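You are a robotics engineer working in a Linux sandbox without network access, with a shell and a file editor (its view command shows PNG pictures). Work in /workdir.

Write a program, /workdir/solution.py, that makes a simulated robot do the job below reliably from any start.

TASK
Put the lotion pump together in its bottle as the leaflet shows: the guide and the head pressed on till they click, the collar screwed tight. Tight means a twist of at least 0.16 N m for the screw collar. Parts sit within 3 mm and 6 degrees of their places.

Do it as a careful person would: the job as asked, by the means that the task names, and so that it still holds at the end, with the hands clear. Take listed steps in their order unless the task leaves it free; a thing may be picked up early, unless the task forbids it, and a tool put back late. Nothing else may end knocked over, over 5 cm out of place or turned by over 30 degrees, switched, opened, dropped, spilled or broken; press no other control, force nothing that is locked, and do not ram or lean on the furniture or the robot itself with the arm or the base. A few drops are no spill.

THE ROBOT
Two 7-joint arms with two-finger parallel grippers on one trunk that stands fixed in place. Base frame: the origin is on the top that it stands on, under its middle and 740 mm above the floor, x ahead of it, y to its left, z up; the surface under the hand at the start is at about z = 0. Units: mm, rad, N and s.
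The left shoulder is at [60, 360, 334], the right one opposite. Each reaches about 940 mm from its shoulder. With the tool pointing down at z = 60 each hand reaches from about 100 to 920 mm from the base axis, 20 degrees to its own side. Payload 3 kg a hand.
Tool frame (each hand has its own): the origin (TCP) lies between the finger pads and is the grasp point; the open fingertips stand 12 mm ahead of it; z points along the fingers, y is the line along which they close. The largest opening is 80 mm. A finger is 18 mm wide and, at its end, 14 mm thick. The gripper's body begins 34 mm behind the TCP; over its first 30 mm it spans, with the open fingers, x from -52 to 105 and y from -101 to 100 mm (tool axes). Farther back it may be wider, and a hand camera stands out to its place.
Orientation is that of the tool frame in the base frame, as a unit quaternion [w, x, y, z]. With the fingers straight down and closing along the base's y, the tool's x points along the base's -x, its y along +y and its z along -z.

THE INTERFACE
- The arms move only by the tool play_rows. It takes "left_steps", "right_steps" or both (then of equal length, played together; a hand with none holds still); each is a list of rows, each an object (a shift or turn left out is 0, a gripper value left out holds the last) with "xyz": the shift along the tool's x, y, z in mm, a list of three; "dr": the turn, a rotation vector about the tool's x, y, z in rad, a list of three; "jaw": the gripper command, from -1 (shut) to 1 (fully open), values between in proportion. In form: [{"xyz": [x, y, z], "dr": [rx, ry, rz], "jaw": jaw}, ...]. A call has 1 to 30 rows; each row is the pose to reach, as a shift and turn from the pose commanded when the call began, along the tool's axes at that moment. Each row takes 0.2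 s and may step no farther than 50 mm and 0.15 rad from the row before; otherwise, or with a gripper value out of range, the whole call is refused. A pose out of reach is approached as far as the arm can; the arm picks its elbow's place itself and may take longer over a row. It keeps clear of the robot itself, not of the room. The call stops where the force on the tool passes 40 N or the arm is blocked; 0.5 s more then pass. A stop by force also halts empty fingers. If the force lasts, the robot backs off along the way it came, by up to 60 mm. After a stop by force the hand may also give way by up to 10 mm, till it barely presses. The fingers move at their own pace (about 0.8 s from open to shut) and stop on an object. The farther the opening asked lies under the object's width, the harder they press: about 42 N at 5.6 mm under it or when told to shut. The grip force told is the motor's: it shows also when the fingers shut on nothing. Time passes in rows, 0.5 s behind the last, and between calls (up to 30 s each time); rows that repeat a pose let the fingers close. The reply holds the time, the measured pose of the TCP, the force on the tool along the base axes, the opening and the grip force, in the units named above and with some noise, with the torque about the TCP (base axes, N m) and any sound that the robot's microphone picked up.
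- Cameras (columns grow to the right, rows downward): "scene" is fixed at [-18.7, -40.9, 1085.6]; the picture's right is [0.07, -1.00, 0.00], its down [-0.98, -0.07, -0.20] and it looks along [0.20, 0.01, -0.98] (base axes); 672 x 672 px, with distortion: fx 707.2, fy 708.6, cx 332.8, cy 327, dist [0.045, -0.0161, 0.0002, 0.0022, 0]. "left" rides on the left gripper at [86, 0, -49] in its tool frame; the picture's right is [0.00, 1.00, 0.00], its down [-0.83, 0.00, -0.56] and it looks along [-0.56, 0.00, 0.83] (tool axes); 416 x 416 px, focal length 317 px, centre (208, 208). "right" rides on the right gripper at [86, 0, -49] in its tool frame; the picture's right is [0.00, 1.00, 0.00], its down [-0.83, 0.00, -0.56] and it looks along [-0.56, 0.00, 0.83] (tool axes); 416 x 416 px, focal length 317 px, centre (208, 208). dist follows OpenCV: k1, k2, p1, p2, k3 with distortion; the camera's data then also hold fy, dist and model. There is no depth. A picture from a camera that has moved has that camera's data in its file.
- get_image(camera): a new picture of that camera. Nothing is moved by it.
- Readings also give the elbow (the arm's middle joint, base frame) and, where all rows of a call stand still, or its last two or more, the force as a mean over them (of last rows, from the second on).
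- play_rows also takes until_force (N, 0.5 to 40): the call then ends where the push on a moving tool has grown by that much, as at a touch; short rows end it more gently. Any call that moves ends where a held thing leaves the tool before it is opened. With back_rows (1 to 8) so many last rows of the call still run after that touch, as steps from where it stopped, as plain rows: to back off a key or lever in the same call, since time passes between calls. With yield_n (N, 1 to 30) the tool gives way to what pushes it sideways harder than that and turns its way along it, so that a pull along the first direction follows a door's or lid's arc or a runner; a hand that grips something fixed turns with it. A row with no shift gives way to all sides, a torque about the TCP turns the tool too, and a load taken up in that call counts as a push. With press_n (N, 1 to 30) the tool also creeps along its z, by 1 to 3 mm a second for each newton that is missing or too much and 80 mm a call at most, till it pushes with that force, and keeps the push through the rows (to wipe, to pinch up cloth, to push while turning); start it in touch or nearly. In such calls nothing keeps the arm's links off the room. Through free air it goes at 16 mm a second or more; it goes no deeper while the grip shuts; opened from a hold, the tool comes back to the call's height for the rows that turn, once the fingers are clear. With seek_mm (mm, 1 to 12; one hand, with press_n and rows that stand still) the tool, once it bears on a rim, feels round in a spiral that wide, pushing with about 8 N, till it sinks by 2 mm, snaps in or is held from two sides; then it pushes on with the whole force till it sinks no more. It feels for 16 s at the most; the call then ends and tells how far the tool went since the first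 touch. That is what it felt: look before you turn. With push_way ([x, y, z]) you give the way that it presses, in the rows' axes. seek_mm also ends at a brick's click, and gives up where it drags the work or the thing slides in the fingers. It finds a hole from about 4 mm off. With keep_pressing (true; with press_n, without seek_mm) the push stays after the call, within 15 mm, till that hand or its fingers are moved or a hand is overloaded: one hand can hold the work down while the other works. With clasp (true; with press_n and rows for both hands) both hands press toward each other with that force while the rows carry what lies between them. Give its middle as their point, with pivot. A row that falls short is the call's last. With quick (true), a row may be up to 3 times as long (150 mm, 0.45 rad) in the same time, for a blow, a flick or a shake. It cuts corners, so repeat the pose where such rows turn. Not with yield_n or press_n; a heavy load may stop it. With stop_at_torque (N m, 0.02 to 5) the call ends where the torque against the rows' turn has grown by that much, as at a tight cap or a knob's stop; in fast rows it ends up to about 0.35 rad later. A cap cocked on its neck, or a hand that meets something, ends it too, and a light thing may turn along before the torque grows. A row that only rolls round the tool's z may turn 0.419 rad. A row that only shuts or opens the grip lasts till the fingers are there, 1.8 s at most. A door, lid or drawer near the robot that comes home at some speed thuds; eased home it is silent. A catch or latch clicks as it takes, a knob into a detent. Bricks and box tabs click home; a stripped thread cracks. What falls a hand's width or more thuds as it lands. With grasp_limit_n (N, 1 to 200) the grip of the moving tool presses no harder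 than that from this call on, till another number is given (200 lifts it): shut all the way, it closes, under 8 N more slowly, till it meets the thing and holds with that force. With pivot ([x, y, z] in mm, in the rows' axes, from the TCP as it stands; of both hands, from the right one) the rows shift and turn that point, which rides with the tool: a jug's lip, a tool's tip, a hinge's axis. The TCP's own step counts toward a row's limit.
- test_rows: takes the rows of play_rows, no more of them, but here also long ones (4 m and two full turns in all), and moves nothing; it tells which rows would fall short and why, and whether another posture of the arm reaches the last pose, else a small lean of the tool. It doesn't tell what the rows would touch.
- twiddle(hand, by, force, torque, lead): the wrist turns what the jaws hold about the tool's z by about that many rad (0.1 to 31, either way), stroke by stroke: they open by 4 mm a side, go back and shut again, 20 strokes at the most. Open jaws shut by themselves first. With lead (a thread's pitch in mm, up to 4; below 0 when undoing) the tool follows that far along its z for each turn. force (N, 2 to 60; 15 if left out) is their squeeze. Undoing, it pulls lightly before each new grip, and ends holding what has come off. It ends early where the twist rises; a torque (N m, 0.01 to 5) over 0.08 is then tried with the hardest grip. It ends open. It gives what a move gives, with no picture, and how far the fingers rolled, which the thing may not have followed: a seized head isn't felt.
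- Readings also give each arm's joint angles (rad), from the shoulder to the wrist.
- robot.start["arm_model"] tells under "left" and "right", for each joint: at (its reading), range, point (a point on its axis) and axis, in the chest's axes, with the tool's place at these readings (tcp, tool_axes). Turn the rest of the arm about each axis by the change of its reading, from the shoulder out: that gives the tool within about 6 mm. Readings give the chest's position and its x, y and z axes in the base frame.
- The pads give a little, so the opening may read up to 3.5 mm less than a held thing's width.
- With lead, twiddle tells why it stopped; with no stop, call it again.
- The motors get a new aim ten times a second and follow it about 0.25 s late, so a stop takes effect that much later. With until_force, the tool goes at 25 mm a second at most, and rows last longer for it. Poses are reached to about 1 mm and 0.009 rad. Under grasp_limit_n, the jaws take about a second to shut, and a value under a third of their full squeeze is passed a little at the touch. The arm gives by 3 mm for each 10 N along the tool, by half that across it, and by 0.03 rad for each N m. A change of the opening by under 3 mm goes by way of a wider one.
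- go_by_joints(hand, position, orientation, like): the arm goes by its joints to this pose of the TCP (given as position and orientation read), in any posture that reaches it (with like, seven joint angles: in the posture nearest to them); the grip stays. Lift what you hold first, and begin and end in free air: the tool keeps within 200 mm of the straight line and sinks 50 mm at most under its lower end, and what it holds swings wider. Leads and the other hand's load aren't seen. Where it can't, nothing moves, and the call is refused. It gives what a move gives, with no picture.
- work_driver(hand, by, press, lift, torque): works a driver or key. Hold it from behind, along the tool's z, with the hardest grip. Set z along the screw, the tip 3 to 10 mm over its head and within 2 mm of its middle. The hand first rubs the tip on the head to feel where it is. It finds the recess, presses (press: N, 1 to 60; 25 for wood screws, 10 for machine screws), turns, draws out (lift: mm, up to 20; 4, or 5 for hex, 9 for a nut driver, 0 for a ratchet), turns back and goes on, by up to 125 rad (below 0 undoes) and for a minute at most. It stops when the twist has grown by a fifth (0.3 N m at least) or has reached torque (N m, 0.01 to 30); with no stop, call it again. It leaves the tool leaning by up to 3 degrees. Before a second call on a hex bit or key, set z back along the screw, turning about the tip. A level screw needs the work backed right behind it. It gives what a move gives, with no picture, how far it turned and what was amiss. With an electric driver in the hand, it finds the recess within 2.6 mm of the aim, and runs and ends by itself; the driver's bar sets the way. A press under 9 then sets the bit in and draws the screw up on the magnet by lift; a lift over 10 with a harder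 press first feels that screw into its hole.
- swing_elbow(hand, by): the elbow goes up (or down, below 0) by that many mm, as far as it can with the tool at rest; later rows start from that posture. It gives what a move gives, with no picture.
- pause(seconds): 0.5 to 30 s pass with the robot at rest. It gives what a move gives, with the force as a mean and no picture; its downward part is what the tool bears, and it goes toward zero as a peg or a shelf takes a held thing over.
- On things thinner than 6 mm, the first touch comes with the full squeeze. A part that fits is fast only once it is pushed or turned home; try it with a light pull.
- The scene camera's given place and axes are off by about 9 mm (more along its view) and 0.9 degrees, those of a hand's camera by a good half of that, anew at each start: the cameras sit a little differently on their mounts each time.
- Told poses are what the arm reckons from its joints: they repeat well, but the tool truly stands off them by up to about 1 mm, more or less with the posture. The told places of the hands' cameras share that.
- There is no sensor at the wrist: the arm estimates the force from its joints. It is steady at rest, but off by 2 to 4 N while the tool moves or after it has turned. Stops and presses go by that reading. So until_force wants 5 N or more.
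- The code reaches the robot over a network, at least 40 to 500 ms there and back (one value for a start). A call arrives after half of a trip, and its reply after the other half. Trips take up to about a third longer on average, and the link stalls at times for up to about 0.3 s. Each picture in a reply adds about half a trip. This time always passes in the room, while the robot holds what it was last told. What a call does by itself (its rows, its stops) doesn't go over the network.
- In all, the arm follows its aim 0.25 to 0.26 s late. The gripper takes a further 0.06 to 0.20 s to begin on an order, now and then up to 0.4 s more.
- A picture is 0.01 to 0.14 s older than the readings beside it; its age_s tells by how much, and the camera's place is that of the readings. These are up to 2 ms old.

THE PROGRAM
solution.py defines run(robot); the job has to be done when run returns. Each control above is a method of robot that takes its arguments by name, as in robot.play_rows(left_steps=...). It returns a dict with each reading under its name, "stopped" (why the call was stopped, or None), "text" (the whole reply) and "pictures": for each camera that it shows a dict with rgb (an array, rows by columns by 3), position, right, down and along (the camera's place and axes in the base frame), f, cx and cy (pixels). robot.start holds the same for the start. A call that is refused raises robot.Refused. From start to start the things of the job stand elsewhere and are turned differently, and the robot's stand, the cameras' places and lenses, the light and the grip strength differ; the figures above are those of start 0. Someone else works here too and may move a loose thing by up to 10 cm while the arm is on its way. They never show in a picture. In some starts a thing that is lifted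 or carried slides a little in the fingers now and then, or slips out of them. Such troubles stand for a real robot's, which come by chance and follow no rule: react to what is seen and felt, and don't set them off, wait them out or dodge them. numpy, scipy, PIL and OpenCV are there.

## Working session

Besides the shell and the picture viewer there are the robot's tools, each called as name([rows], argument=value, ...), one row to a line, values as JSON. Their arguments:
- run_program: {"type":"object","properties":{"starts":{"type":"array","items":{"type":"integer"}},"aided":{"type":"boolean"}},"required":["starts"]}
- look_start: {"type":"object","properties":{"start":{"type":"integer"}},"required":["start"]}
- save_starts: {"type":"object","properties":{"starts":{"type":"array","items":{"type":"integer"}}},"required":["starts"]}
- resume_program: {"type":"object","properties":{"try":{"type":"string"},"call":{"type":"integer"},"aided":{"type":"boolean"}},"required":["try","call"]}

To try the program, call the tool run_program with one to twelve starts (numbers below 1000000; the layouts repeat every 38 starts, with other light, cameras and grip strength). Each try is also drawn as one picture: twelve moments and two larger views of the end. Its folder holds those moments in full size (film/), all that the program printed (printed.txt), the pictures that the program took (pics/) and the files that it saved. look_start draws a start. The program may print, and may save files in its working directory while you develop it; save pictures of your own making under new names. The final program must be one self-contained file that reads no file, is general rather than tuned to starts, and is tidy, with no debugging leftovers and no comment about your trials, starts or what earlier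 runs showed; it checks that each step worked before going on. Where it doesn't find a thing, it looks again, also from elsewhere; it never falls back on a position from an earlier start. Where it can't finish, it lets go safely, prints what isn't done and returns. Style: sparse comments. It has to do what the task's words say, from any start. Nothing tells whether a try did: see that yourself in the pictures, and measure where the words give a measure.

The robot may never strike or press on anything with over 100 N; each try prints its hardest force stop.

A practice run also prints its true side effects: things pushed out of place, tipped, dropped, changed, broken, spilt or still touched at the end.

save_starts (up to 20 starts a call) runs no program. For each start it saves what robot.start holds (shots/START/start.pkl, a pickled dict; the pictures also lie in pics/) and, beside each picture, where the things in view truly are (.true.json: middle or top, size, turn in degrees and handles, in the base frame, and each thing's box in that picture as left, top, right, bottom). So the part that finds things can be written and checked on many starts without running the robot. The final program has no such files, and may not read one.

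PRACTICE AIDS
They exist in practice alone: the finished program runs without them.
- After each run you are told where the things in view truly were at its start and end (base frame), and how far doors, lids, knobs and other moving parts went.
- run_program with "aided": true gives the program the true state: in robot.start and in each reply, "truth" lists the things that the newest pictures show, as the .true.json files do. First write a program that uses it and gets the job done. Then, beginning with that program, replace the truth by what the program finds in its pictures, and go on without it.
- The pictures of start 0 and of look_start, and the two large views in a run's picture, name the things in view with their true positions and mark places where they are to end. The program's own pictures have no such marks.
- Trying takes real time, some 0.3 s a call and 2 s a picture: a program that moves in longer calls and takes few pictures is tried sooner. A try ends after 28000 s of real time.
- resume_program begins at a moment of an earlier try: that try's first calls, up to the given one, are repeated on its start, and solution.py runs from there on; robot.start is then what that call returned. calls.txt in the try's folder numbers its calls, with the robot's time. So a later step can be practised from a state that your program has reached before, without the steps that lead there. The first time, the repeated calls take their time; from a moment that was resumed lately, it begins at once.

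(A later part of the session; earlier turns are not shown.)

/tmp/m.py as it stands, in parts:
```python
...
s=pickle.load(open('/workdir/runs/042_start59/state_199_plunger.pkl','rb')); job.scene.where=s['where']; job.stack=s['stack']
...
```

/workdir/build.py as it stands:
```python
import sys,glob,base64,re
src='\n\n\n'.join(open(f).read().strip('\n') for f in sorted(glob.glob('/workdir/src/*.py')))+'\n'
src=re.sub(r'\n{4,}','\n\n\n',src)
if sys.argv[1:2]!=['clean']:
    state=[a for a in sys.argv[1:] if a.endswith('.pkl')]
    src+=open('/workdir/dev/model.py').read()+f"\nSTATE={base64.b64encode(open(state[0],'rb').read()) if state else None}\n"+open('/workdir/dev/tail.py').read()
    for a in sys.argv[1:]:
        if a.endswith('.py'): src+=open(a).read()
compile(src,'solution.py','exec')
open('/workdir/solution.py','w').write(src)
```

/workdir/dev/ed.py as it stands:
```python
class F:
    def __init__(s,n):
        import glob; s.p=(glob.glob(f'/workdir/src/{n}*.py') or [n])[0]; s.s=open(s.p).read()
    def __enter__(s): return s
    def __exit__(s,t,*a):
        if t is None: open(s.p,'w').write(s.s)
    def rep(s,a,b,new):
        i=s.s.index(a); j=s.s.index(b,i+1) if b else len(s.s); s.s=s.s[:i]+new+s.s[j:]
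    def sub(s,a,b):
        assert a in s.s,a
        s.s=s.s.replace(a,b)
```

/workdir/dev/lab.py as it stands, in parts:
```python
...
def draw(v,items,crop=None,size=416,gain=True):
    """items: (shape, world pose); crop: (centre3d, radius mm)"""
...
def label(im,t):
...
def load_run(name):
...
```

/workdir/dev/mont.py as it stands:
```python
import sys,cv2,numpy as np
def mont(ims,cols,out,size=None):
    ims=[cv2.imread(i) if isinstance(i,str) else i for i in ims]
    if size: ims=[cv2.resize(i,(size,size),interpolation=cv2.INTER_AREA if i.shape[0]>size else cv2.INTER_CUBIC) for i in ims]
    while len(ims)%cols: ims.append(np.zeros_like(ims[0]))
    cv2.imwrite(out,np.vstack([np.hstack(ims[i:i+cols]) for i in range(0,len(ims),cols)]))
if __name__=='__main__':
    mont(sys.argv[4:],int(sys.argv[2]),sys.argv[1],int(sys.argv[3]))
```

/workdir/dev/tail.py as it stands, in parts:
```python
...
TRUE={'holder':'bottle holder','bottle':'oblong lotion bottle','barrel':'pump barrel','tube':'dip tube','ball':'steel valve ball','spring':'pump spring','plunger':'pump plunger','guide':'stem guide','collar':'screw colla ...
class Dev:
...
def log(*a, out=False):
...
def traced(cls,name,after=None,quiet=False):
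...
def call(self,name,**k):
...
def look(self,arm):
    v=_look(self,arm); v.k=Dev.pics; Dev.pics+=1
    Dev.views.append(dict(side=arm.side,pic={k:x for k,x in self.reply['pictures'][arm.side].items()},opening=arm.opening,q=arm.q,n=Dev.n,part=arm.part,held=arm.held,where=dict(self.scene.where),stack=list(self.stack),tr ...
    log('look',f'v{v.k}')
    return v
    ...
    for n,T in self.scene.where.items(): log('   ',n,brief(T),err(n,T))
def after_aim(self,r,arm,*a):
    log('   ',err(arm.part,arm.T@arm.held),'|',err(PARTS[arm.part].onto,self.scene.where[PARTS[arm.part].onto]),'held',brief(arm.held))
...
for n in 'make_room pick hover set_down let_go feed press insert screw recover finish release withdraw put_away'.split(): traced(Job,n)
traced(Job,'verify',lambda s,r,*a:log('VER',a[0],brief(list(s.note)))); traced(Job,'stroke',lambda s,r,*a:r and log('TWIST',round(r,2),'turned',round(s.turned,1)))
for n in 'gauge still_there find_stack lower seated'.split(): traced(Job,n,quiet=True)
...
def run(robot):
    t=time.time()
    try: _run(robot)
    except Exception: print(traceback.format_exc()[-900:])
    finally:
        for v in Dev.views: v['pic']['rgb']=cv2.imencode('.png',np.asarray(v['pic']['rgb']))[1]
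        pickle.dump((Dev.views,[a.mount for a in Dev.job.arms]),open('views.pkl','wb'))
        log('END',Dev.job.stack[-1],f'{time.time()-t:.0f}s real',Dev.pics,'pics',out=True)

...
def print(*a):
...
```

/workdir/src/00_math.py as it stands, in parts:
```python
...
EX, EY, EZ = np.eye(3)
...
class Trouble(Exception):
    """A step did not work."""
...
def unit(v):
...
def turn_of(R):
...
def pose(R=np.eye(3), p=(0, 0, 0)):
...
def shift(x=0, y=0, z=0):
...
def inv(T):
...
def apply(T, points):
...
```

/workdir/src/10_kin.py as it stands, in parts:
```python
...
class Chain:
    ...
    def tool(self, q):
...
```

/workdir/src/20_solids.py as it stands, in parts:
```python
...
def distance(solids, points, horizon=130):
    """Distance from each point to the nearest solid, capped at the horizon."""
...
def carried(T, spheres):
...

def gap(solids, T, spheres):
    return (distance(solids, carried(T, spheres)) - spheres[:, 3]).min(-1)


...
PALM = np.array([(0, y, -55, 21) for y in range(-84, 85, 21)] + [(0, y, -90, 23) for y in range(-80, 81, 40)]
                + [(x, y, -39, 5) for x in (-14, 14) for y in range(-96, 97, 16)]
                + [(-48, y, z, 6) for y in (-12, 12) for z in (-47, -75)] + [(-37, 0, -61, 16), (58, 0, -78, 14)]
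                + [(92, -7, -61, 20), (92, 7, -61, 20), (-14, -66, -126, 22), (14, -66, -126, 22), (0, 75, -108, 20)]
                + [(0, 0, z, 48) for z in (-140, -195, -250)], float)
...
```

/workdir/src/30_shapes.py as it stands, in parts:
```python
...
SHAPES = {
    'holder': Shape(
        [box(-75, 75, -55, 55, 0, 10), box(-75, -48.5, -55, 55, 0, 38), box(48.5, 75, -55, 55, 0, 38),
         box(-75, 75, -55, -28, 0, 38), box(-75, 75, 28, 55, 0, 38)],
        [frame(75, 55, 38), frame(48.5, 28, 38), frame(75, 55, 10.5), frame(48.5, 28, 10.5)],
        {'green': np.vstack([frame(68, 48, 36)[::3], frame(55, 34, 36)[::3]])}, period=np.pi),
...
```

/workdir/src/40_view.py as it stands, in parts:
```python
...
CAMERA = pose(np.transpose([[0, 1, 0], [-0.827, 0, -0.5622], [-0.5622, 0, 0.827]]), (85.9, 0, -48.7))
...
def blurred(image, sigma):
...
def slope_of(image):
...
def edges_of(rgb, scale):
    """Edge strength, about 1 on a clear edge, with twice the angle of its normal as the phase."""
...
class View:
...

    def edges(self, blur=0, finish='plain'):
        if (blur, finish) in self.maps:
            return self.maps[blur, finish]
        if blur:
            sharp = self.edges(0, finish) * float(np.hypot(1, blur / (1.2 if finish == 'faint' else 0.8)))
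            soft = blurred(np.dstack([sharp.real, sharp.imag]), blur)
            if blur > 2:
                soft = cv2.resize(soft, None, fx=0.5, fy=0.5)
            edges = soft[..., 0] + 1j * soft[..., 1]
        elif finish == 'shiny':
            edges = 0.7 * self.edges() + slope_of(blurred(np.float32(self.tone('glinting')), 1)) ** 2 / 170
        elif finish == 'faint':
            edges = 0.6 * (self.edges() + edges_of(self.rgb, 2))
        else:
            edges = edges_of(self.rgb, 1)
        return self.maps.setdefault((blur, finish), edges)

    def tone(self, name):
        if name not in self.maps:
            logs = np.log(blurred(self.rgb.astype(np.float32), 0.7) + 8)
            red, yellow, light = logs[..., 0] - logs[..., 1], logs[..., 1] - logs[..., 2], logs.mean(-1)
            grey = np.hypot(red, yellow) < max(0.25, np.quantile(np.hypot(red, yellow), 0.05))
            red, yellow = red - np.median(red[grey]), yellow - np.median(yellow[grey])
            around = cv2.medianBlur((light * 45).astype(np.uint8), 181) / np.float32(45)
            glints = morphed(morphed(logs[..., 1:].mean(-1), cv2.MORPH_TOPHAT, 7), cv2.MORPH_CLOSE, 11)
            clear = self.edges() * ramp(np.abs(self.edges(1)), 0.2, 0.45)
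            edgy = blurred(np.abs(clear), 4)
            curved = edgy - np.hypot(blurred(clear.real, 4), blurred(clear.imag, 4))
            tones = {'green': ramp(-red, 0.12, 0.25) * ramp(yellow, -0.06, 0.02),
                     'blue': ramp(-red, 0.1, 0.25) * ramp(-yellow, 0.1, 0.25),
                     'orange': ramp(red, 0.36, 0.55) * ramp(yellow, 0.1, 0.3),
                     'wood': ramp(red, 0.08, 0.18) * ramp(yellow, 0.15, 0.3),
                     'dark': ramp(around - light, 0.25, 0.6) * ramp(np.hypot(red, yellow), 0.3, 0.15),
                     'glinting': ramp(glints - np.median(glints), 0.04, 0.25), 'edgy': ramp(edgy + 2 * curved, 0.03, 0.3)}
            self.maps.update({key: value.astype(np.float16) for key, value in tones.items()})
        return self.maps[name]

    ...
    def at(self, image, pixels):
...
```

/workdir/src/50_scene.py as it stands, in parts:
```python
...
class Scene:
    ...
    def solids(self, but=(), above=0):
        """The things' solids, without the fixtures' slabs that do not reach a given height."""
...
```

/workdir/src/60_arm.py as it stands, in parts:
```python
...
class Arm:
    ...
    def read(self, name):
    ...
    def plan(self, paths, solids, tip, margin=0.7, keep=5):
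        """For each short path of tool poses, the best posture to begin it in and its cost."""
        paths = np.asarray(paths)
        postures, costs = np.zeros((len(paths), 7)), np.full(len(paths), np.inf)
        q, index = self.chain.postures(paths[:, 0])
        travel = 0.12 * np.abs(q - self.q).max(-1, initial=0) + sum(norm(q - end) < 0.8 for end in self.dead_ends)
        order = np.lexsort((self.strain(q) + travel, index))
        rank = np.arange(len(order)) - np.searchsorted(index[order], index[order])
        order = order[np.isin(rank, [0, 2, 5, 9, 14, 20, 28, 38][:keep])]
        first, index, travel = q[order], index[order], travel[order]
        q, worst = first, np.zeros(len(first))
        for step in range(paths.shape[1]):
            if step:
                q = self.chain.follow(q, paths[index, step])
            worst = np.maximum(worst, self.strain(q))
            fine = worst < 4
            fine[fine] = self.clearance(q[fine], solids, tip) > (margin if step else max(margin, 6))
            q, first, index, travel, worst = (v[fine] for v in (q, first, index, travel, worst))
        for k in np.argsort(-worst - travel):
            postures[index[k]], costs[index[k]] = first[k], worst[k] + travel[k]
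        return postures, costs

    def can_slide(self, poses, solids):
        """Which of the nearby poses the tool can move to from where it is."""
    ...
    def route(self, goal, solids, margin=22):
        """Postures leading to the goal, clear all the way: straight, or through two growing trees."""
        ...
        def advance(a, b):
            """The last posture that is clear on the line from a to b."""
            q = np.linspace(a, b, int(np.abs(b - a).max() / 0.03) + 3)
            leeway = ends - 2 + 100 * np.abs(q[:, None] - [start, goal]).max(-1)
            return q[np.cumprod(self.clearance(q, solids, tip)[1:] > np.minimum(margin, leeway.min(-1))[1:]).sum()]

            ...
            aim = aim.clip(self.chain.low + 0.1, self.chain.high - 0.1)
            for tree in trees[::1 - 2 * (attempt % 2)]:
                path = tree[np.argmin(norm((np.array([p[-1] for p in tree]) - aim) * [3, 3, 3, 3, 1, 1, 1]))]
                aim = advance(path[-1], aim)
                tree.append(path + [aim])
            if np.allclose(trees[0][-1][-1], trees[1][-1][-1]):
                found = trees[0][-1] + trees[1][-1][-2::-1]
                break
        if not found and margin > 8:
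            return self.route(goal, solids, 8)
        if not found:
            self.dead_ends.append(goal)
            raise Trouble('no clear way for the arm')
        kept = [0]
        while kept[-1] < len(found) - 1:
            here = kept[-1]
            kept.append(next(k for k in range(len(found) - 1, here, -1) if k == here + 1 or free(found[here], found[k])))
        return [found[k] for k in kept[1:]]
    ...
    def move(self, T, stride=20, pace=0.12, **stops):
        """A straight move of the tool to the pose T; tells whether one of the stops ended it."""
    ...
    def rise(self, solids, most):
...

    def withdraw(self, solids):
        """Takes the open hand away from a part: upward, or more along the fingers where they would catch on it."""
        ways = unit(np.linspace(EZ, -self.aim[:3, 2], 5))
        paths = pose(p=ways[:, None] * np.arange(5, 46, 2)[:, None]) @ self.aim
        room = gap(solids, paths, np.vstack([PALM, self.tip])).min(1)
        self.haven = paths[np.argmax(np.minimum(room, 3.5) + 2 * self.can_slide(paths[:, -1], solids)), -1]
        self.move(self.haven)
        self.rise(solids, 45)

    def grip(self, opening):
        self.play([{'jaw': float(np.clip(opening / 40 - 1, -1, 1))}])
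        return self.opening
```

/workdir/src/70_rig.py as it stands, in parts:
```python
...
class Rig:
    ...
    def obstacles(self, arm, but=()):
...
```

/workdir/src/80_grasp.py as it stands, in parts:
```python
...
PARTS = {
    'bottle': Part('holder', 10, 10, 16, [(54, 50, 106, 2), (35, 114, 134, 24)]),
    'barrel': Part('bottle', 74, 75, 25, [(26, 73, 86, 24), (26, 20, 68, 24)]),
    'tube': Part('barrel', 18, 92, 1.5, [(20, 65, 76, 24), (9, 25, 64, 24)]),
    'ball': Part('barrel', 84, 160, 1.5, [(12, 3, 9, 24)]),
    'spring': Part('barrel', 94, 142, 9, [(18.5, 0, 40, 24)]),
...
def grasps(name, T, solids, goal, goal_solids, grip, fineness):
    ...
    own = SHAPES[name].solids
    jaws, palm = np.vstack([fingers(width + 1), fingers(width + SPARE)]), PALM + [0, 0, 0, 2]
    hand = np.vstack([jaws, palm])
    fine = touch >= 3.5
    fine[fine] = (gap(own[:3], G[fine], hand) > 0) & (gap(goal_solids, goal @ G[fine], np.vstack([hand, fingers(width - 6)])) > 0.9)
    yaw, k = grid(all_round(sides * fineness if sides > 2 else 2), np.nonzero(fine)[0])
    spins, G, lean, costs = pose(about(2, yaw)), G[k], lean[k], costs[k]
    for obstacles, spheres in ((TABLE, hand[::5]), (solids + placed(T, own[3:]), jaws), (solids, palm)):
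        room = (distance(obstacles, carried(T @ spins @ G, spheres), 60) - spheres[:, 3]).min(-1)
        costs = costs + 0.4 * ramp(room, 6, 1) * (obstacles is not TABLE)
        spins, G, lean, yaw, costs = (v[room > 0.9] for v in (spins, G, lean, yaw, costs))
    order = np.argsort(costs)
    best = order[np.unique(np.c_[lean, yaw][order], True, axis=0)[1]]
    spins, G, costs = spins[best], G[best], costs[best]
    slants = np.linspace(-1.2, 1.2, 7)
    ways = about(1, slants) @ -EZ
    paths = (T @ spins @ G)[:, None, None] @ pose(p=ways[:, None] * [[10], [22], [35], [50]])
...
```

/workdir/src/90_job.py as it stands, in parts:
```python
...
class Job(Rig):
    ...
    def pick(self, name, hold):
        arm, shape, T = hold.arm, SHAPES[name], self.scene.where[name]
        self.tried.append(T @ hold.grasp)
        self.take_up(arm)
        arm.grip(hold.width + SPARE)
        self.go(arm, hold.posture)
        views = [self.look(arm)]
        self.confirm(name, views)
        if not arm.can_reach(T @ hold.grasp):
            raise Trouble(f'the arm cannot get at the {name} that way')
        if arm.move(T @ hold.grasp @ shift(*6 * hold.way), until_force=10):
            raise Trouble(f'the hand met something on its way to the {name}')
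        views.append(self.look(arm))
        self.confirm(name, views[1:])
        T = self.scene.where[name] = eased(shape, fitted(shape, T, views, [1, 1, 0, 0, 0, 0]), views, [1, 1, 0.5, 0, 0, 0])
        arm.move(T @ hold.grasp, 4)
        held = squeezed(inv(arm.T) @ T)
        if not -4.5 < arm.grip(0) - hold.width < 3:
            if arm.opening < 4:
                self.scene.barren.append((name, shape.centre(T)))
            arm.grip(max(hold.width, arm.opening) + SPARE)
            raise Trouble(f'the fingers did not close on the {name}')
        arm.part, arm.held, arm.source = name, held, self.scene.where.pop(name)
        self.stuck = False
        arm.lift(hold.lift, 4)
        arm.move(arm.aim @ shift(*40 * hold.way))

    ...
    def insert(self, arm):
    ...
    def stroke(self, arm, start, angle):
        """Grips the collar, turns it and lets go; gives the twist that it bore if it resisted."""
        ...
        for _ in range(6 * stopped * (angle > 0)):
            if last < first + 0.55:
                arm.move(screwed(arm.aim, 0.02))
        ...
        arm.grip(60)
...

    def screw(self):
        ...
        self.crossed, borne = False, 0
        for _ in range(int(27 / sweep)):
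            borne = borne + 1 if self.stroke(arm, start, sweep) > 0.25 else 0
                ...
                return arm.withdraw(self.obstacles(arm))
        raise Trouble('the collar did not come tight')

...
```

```bash
cd /workdir && python3 - <<'E'
import sys; sys.path.insert(0,'dev')
from ed import F
with F('20') as f:
    f.rep("def gap(","TABLE =",'''def gap(solids, T, spheres, horizon=130):
    """For each pose, how far the spheres that it carries stay from the solids."""
    poses = np.reshape(T, (-1, 4, 4))
    batches = np.array_split(poses, 1 + len(poses) * len(spheres) // 40000)
    gaps = [(distance(solids, carried(batch, spheres), horizon) - spheres[:, 3]).min(-1) for batch in batches]
    return np.concatenate(gaps).reshape(np.shape(T)[:-2])


''')
with F('80') as f:
    f.sub("room = (distance(obstacles, carried(T @ spins @ G, spheres), 60) - spheres[:, 3]).min(-1)","room = gap(obstacles, T @ spins @ G, spheres, 60)")
with F('60') as f:
    f.sub("""        paths = np.asarray(paths)
""","""        if len(paths) > 120:
            halves = [self.plan(half, solids, tip, margin, keep) for half in np.array_split(paths, 2)]
            return [np.concatenate(values) for values in zip(*halves)]
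""")
    f.sub("leeway = ends - 2 + 100 * np.abs","leeway = ends - 2 + margin ** 2 / 5 * np.abs")
    f.sub("""margin > 8:
            return self.route(goal, solids, 8)""","""margin > 4:
            return self.route(goal, solids, margin / 2.7)""")
    f.rep("    def withdraw","    def grip",'''    def withdraw(self, solids, back=-EZ):
        """Takes the hand out of a tight place: upward, or more along the tool's way `back` where it would catch."""
        ways = unit(np.linspace(EZ, self.aim[:3, :3] @ back, 5))
        paths = pose(p=ways[:, None] * np.arange(4, 43, 2)[:, None]) @ self.aim
        risk = np.exp(-gap(solids, paths, np.vstack([PALM, self.tip]))).sum(1)
        self.haven = paths[np.argmin(risk + 0.1 * np.arange(5) - 5 * self.can_slide(paths[:, -1], solids)), -1]
        self.move(self.haven)
        self.rise(solids, 45)

''')
with F('90') as f:
    f.sub("arm.move(arm.aim @ shift(*40 * hold.way))","arm.withdraw(self.obstacles(arm), hold.way)")
    f.sub("last < first + 0.55","last < first + 0.4")
    f.rep("        for _ in range(int(27 / sweep)):","        raise Trouble('the collar did not come","""        for _ in range(36):
            borne += self.stroke(arm, start, sweep) > 0.25
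            if borne == 2:
                return arm.withdraw(self.obstacles(arm))
""")
with F('40') as f:
    f.rep("    def edges(self","    def tone",'''    def edges(self, finish='plain'):
        if finish not in self.maps:
            if finish == 'shiny':
                self.maps[finish] = 0.7 * self.edges() + slope_of(blurred(np.float32(self.tone('glinting')), 1)) ** 2 / 170
            elif finish == 'faint':
                self.maps[finish] = 0.6 * (self.edges() + edges_of(self.rgb, 2))
            else:
                self.maps[finish] = edges_of(self.rgb, 1)
        return self.maps[finish]

''')
E
git status 2>/dev/null | head -1; grep -n "edges(" src/*.py dev/*.py | cut -c1-170
```

```text
src/40_view.py:73:    def edges(self, finish='plain'):
src/40_view.py:76:                self.maps[finish] = 0.7 * self.edges() + slope_of(blurred(np.float32(self.tone('glinting')), 1)) ** 2 / 170
src/40_view.py:78:                self.maps[finish] = 0.6 * (self.edges() + edges_of(self.rgb, 2))
src/40_view.py:91:            clear = self.edges() * ramp(np.abs(self.edges(1)), 0.2, 0.45)
src/40_view.py:156:            edges = (view.at(view.edges(2 ** (level / 2), shape.finish), pixels) * phases).real.clip(-0.3, 0.8) / 0.8
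src/40_view.py:186:            edge = map_coordinates(view.edges(0, shape.finish), [line.imag, line.real], order=1)
dev/fitshape.py:18:    e=map_coordinates(v.edges(0,sh.shiny),[px.imag,px.real],order=1)
dev/t2.py:7:    ims+=[v.rgb[...,::-1],g(np.abs(v.edges(0))),np.maximum(c('blue','green','orange'),g(v.tone('wood'))//4),np.maximum(c('dark','glinting','glinting'),g(v.ton
```

```bash
cd /workdir && python3 - <<'E'
import sys; sys.path.insert(0,'dev')
from ed import F
with F('40') as f:
    f.rep("    def edges(self","    def tone",'''    def edge_map(self, blur, finish):
        if blur:
            sharp = self.edges(0, finish) * float(np.hypot(1, blur / (1.2 if finish == 'faint' else 0.8)))
            soft = blurred(sharp[..., None].view(np.float32), blur)
            return (cv2.resize(soft, None, fx=0.5, fy=0.5) if blur > 2 else soft).view(np.complex64)
        if finish == 'shiny':
            return 0.7 * self.edges() + slope_of(blurred(np.float32(self.tone('glinting')), 1)) ** 2 / 170
        return 0.6 * (self.edges() + edges_of(self.rgb, 2)) if finish == 'faint' else edges_of(self.rgb, 1)

    def edges(self, blur=0, finish='plain', pixels=None):
        """An edge map, or its values at the pixels. The maps are kept as bytes to spare memory."""
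        if (blur, finish) not in self.maps:
            edges = 50 * self.edge_map(blur, finish)
            self.maps[blur, finish] = np.dstack([edges.real, edges.imag]).round().clip(-127, 127).astype(np.int8)
        codes = self.maps[blur, finish]
        return (np.float32(codes if pixels is None else self.at(codes, pixels)) / 50).view(np.complex64)[..., 0]

''')
    f.sub("view.at(view.edges(2 ** (level / 2), shape.finish), pixels)","view.edges(2 ** (level / 2), shape.finish, pixels)")
with F('/workdir/dev/tail.py') as f:
    f.sub("pic={k:x for k,x in self.reply['pictures'][arm.side].items()}","pic={**self.reply['pictures'][arm.side],'rgb':cv2.imencode('.png',v.rgb)[1]}")
    f.sub("        for v in Dev.views: v['pic']['rgb']=cv2.imencode('.png',np.asarray(v['pic']['rgb']))[1]\n","")
    f.sub("Dev.pics,'pics',","Dev.pics,'pics',__import__('resource').getrusage(0).ru_maxrss//1024,'MB',")
    f.sub("traced(Job,'stroke',lambda s,r,*a:r and log('TWIST',round(r,2),'turned',round(s.turned,1)))","traced(Job,'stroke',after_stroke)")
    f.sub("def after_aim(","""def after_stroke(s,r,arm,*a):
    if r and s.turned>10 and s.reply.get('truth'):
        s.call('get_image',camera=arm.side); log('YAWS',[(n,round(Dev.truth[TRUE[n]]['yaw'],1),round(Dev.truth[TRUE[n]]['centre'][2],2)) for n in('collar','bottle','holder')])
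    if r and (s.turned>10 or r>.2): log('TWIST',round(r,2),'turned',round(s.turned,1))
def after_aim(""")
E
python3 /tmp/m.py; python3 dev/t4.py 042_60:barrel:guide:collar; cat dev/det.py | head -30
```

```text
import (83, 82)
plunger1 4.9s 0 39 (129, 106)
plunger3 13.0s 2 95 (192, 124)
load 18 19 (192, 125)
holder 72 105 (224, 196)
large board 74 96 (224, 212)
small board 75 100 (224, 212)
leaflet 79 127 (236, 191)
bottle 97 126 (236, 236)
collar 97 129 (243, 243)
head 97 142 (259, 226)
tube 97 110 (259, 226)
plunger 97 108 (259, 226)
barrel 97 139 (259, 224)
guide 98 120 (259, 230)
spring 108 121 (259, 233)
ball 111 118 (259, 233)
042_60 barrel 29 848 [ 0.8 -0.6  1.1] t0.1 -> 1190 [ 0.7 -0.6  1.3] t0.7 0.6s
042_60 guide 71 59 [ 1.3 -0.3  1.6] t0.1 -> 482 [ 0.4 -0.4  1.7] t0.1 0.4s
042_60 collar 80 503 [ 1.3 -0.5  0.4] t0.2 -> 873 [1.  0.  0.7] t0.4 0.4s
exec(open('/workdir/dev/lab.py').read())
ORDER=FIXTURES+('bottle','collar','head','tube','plunger','barrel','guide','spring','ball')
def err(n,A,B):
    sh=SHAPES[n]; d=norm(apply(A,sh.middle)-apply(B,sh.middle)); c=A[:3,2]@B[:3,2]
    a=np.arccos(np.clip(abs(c) if n=='spring' else c,-1,1))
    if sh.period: c=A[:3,0]@B[:3,0]; a=max(a,np.arccos(np.clip(abs(c) if sh.period<4 else c,-1,1)))
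    return d,np.degrees(a)*(n!='ball')
if __name__=='__main__':
  for s in [int(a) for a in sys.argv[1:]]:
    arms,views,truth=load(s); ref=pickle.load(open(f'/workdir/data/ref{s}.pkl','rb'))
    V=[v for v in views if v.tag=='survey']; sc=Scene(); out=[]; t=time.time()
    for n in ORDER:
        P,S=sc.search(n,V)
        if n not in ref: out.append(f'{n}?'); continue
        E=[err(n,T,ref[n]) for T in P]; ok=[d<8 and a<20 for d,a in E]
        other=max([x for x,e in zip(S,E) if e[0]>20],default=0)
        out.append(f"{n[:3]} {S[0]*100:.0f}/{other*100:.0f}"+('' if ok[0] else f" **BAD {E[0][0]:.0f},{E[0][1]:.0f} rank {ok.index(True) if any(ok) else None}**"))
        sc.where[n]=P[0] if ok[0] else ref[n]
    print(s,' '.join(out),f'{time.time()-t:.0f}s',flush=True)
```

```bash
cd /workdir && (python3 dev/det.py 0 13 > /tmp/p1.txt & python3 dev/det.py 30 36 > /tmp/p2.txt; wait); cat /tmp/p1.txt /tmp/p2.txt; for s in 38 62; do awk '/pick collar/,/verify collar/' runs/042_start$s/log.txt | grep "pick\|held\|feed\|STOP" | sed 's/M \[.*//; s/{.*}//' | cut -c1-170; done
```

```text
0 hol 68/0 lar 57/0 sma 69/0 lea 45/0 bot 62/27 col 63/0 hea 50/0 tub 47/4 plu 35/3 bar 56/11 gui 44/17 spr 23/0 bal 20/6 28s
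13 hol 69/0 lar 72/0 sma 71/0 lea 46/0 bot 51/20 col 68/0 hea 49/0 tub 40/1 plu 29/3 bar 50/10 gui 32/19 spr 14/0 bal 15/0 26s
30 hol 65/0 lar 70/0 sma 72/0 lea 45/0 bot 55/20 col 51/0 hea 49/15 tub 34/7 plu 28/1 bar 52/12 gui 34/18 spr 25/0 bal 13/3 24s
36 hol 70/0 lar 69/0 sma 72/0 lea 41/0 bot 47/18 col 72/0 hea 44/0 tub 49/4 plu 26/1 bar 44/20 gui 35/0 spr 7/4 bal 22/10 28s
 286  549.8   pick collar Hold(1.1,left,w42.8,at[ 2.8  2.8 21.4],z[-0.39, -0.39, -0.83])
 303  576.0       collar err[-0.3  0.5  0.8] z[214.0, 236.0] age0 | guide err[0.3 0.6 0.6] z[152.0, 170.0] age0 held T[-7.7 -0.  20.7]tilt146.4
 305  582.3   feed left T[316.2 -31.3 159.1]tilt146.4 5
 306  588.3     . l 30   [316.4 -31.4 172.8] F [0.  0.9 0.7] 
 309  592.4     . l 12   [315.1 -31.  173.2] F [0.6 0.1 1.4] 
 312  597.0     . l 12   [317.2 -32.3 173. ] F [-0.3 -0.4  0.9] 
 315  601.6     . l 12   [317.  -31.  173.1] F [-0.2  0.3  0.7] 
 318  606.1     . l 12   [314.7 -31.1 172.8] F [ 0.3 -0.8  1.5] 
 318  606.1   = feed -> False
 325  615.2       collar err[-0.5  0.   0.7] z[213.0, 237.0] age0 | guide err[0.2 0.5 0.5] z[152.0, 170.0] age0 held T[-8.5 -0.  19.9]tilt146.8
 327  621.4   feed left T[314.9 -31.1 158.8]tilt146.8 9
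 328  627.4     . l 30   [315.8 -31.8 173.1] F [ 1.  -0.5  0.2] 
 331  631.9     . l 12   [314.1 -30.2 173.5] F [-0.2  0.6  0.7] 
 334  636.3     . l 12   [315.5 -32.7 173.1] F [ 0.7 -0.4  1.1] 
 337  640.8     . l 12   [315.  -30.5 173.3] F [ 0.2 -0.3  1.8] 
 340  646.6   = feed -> True
 286  502.6   pick collar Hold(1.1,left,w42.8,at[ 4.   0.  20.1],z[-0.56, 0.0, -0.83])
 304  528.0       collar err[ 1.1 -1.7 -1.4] z[213.0, 236.0] age0 | guide err[ 0.2 -0.2  0.9] z[152.0, 170.0] age0 held T[-8.6 -0.  21.3]tilt145.0
 306  534.0   feed left T[148.7  40.9 160.2]tilt145.0 5
 307  539.8     . l 30   [149.7  40.4 171.6] F [-0.1  1.1  0.4] 
 310  543.8     . l 10   [148.5  41.5 172. ] F [-2.3 -1.7  2.2] 
 313  547.9     . l 10   [148.5  39.6 171.9] F [0.4 2.1 0.4] 
 316  551.8     . l 10   [149.2  41.6 171.8] F [-0.1  0.8  3. ] 
 319  555.9     . l 10   [147.7  40.8 171.9] F [-2.5 -0.4  0.4] 
 319  555.9   = feed -> False
 326  564.3       collar err[ 1.7 -1.7 -2.2] z[216.0, 238.0] age0 | guide err[-0.7 -0.4  1.2] z[152.0, 170.0] age0 held T[-8.8 -0.1 21.7]tilt145.1
 328  570.2   feed left T[148.9  40.7 161. ]tilt145.1 9
 329  576.3     . l 30   [149.2  40.4 171.8] F [-0.8 -1.3 -1. ] 
 332  580.3     . l 10   [148.8  41.1 171.7] F [-0.6  0.5  3.8] 
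 335  584.1     . l 10   [148.5  39.9 171.7] F [ 0.1 -1.3  2.6] 
 338  588.1     . l 10   [149.7  42.  171.9] F [0.8 0.3 3.2] 
 341  592.2     . l 10   [147.9  39.4 171.9] F [-1.3 -2.8 -0.8] 
 344  596.3     . l 10   [150.   40.3 171.8] F [0.  0.9 2.3] 
 347  600.3     . l 10   [149.   41.7 171.8] F [-2.  -0.8  3.1] 
 350  604.4     . l 10   [148.   39.  171.9] F [ 0.3 -1.   2.3] 
 353  608.3     . l 10   [150.6  41.8 171.7] F [-0.5 -0.4  1.7] 
 353  608.3   = feed -> False
 360  617.0       collar err[ 0.9 -1.8 -1.7] z[217.0, 239.0] age0 | guide err[-0.5 -0.6  1.2] z[152.0, 170.0] age0 held T[-8.6 -0.1 21.7]tilt145.3
 362  622.9   feed left T[149.1  40.5 160.9]tilt145.3 13
 363  628.8     . l 30   [149.4  40.  171.8] F [ 2.7  0.1 -0.5] 
 366  632.7     . l 10   [148.4  41.5 171.9] F [0.1 0.4 2.5] 
 369  637.0     . l 10   [149.   39.2 171.8] F [-2.1 -0.3  0.5] 
 372  641.0     . l 10   [150.   41.  171.8] F [1.4 2.  0.2] 
 375  645.0     . l 10   [148.2  40.6 171.9] F [-0.2  1.3  1.4] 
 378  650.2   = feed -> True
```

```bash
cd /workdir && cat > dev/vh.py <<'E'
exec(open('/workdir/dev/lab.py').read())
ims=[]
for a in sys.argv[1:]:
    run,name,*r=a.split(':'); V=load_run(run); r=int(r[0]) if r else 0
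    ks=[k for k,x in enumerate(V.raw) if x['part']==name][3*r:3*r+3]; nxt=V.raw[ks[-1]+1]; onto=PARTS[name].onto
    for k in ks:
        v=V[k]; h=nxt['held']
        ims.append(label(draw(v,[(SHAPES[name],v.tool@h),(SHAPES[onto],nxt['where'][onto]),(SHAPES['holder'],nxt['where']['holder'])],crop=(apply(nxt['where'][onto],SHAPES[onto].height*EZ),55)),k))
    print(run,v.arm.side,'mount',(inv(CAMERA)@v.arm.mount)[:3,3],np.degrees(turn_of((inv(CAMERA)@v.arm.mount)[:3,:3])))
cv2.imwrite('/tmp/a.png',np.vstack([np.hstack(ims[i:i+3]) for i in range(0,len(ims),3)]))
E
python3 dev/vh.py 042_62:collar:1; grep "held T" runs/042_start62/log.txt | cut -c1-160;  grep -h " insert " runs/042_start62/log.txt | awk '{printf $4" "}'
```

```text
042_62 left mount [ 1.66  0.01 -3.74] [ 0.45  0.15 -0.2 ]
  63  137.4       bottle err[-0.5 -0.1  0.5] z[57.0, 191.0] age0 | holder err[-0.6 -0.2  0.2] z[0.0, 38.0] age0 held T[-49.   -0.3 116. ]tilt157.1
  99  198.4       barrel err[-0.4 -0.6  0.4] z[160.0, 247.0] age0 | bottle err[ 0.  -0.1  0. ] z[10.0, 144.0] age0 held T[-32.6   0.3  82.3]tilt158.0
 135  259.9       tube err[ 0.2 -0.4 -0.1] z[178.0, 254.0] age0 | barrel err[0.1 0.4 0.2] z[74.0, 160.0] age0 held T[-58.7   0.1  60. ]tilt134.9
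 166  310.8       ball err[-0.3 -0.4 -0.3] z[179.0, 192.0] age0 | barrel err[-0.1  0.2  1.1] z[74.0, 160.0] age0 held T[-8.4  0.  14.6]tilt157.5
 196  353.3       spring err[0.1 0.3 0.9] z[177.0, 217.0] age0 | barrel err[-0.2  0.4  0.7] z[74.0, 160.0] age0 held T[-6.5 -0.  34. ]tilt168.8
 228  404.0       plunger err[-0.4 -0.8  1.4] z[177.0, 239.0] age0 | barrel err[-0.2  0.5  1.2] z[74.0, 160.0] age0 held T[-30.2  -0.1  44.4]tilt146.1
 267  470.8       guide err[ 0.6 -1.   0.6] z[213.0, 231.0] age0 | plunger err[ 0.4 -1.1  0.5] z[134.0, 196.0] age0 held T[-17.4  -0.   15.7]tilt123.9
 304  528.0       collar err[ 1.1 -1.7 -1.4] z[213.0, 236.0] age0 | guide err[ 0.2 -0.2  0.9] z[152.0, 170.0] age0 held T[-8.6 -0.  21.3]tilt145.0
 326  564.3       collar err[ 1.7 -1.7 -2.2] z[216.0, 238.0] age0 | guide err[-0.7 -0.4  1.2] z[152.0, 170.0] age0 held T[-8.8 -0.1 21.7]tilt145.1
 360  617.0       collar err[ 0.9 -1.8 -1.7] z[217.0, 239.0] age0 | guide err[-0.5 -0.6  1.2] z[152.0, 170.0] age0 held T[-8.6 -0.1 21.7]tilt145.3
 476  829.7       head err[ 0.9 -0.3  1. ] z[214.0, 239.0] age0 | plunger err[0.2 0.  1. ] z[134.0, 196.0] age0 held T[-8.9 -0.  22.4]tilt157.4
right right right right right right left left left 
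```

View /tmp/a.png

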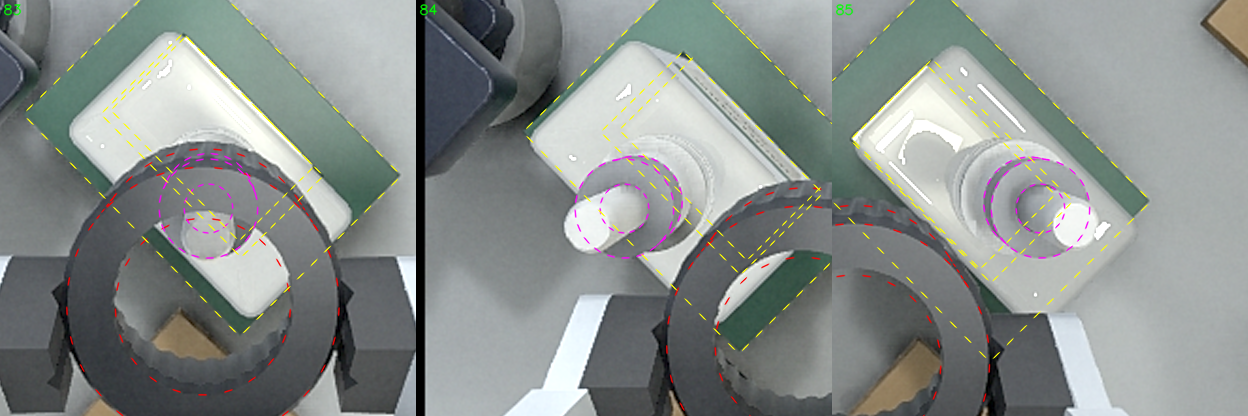

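```bash
cd /workdir && grep -ho "the [a-z]* slipped" runs/*/log.txt | sort | uniq -c; python3 build.py
```

```text
      6 the bottle slipped
      1 the guide slipped
      1 the plunger slipped
```

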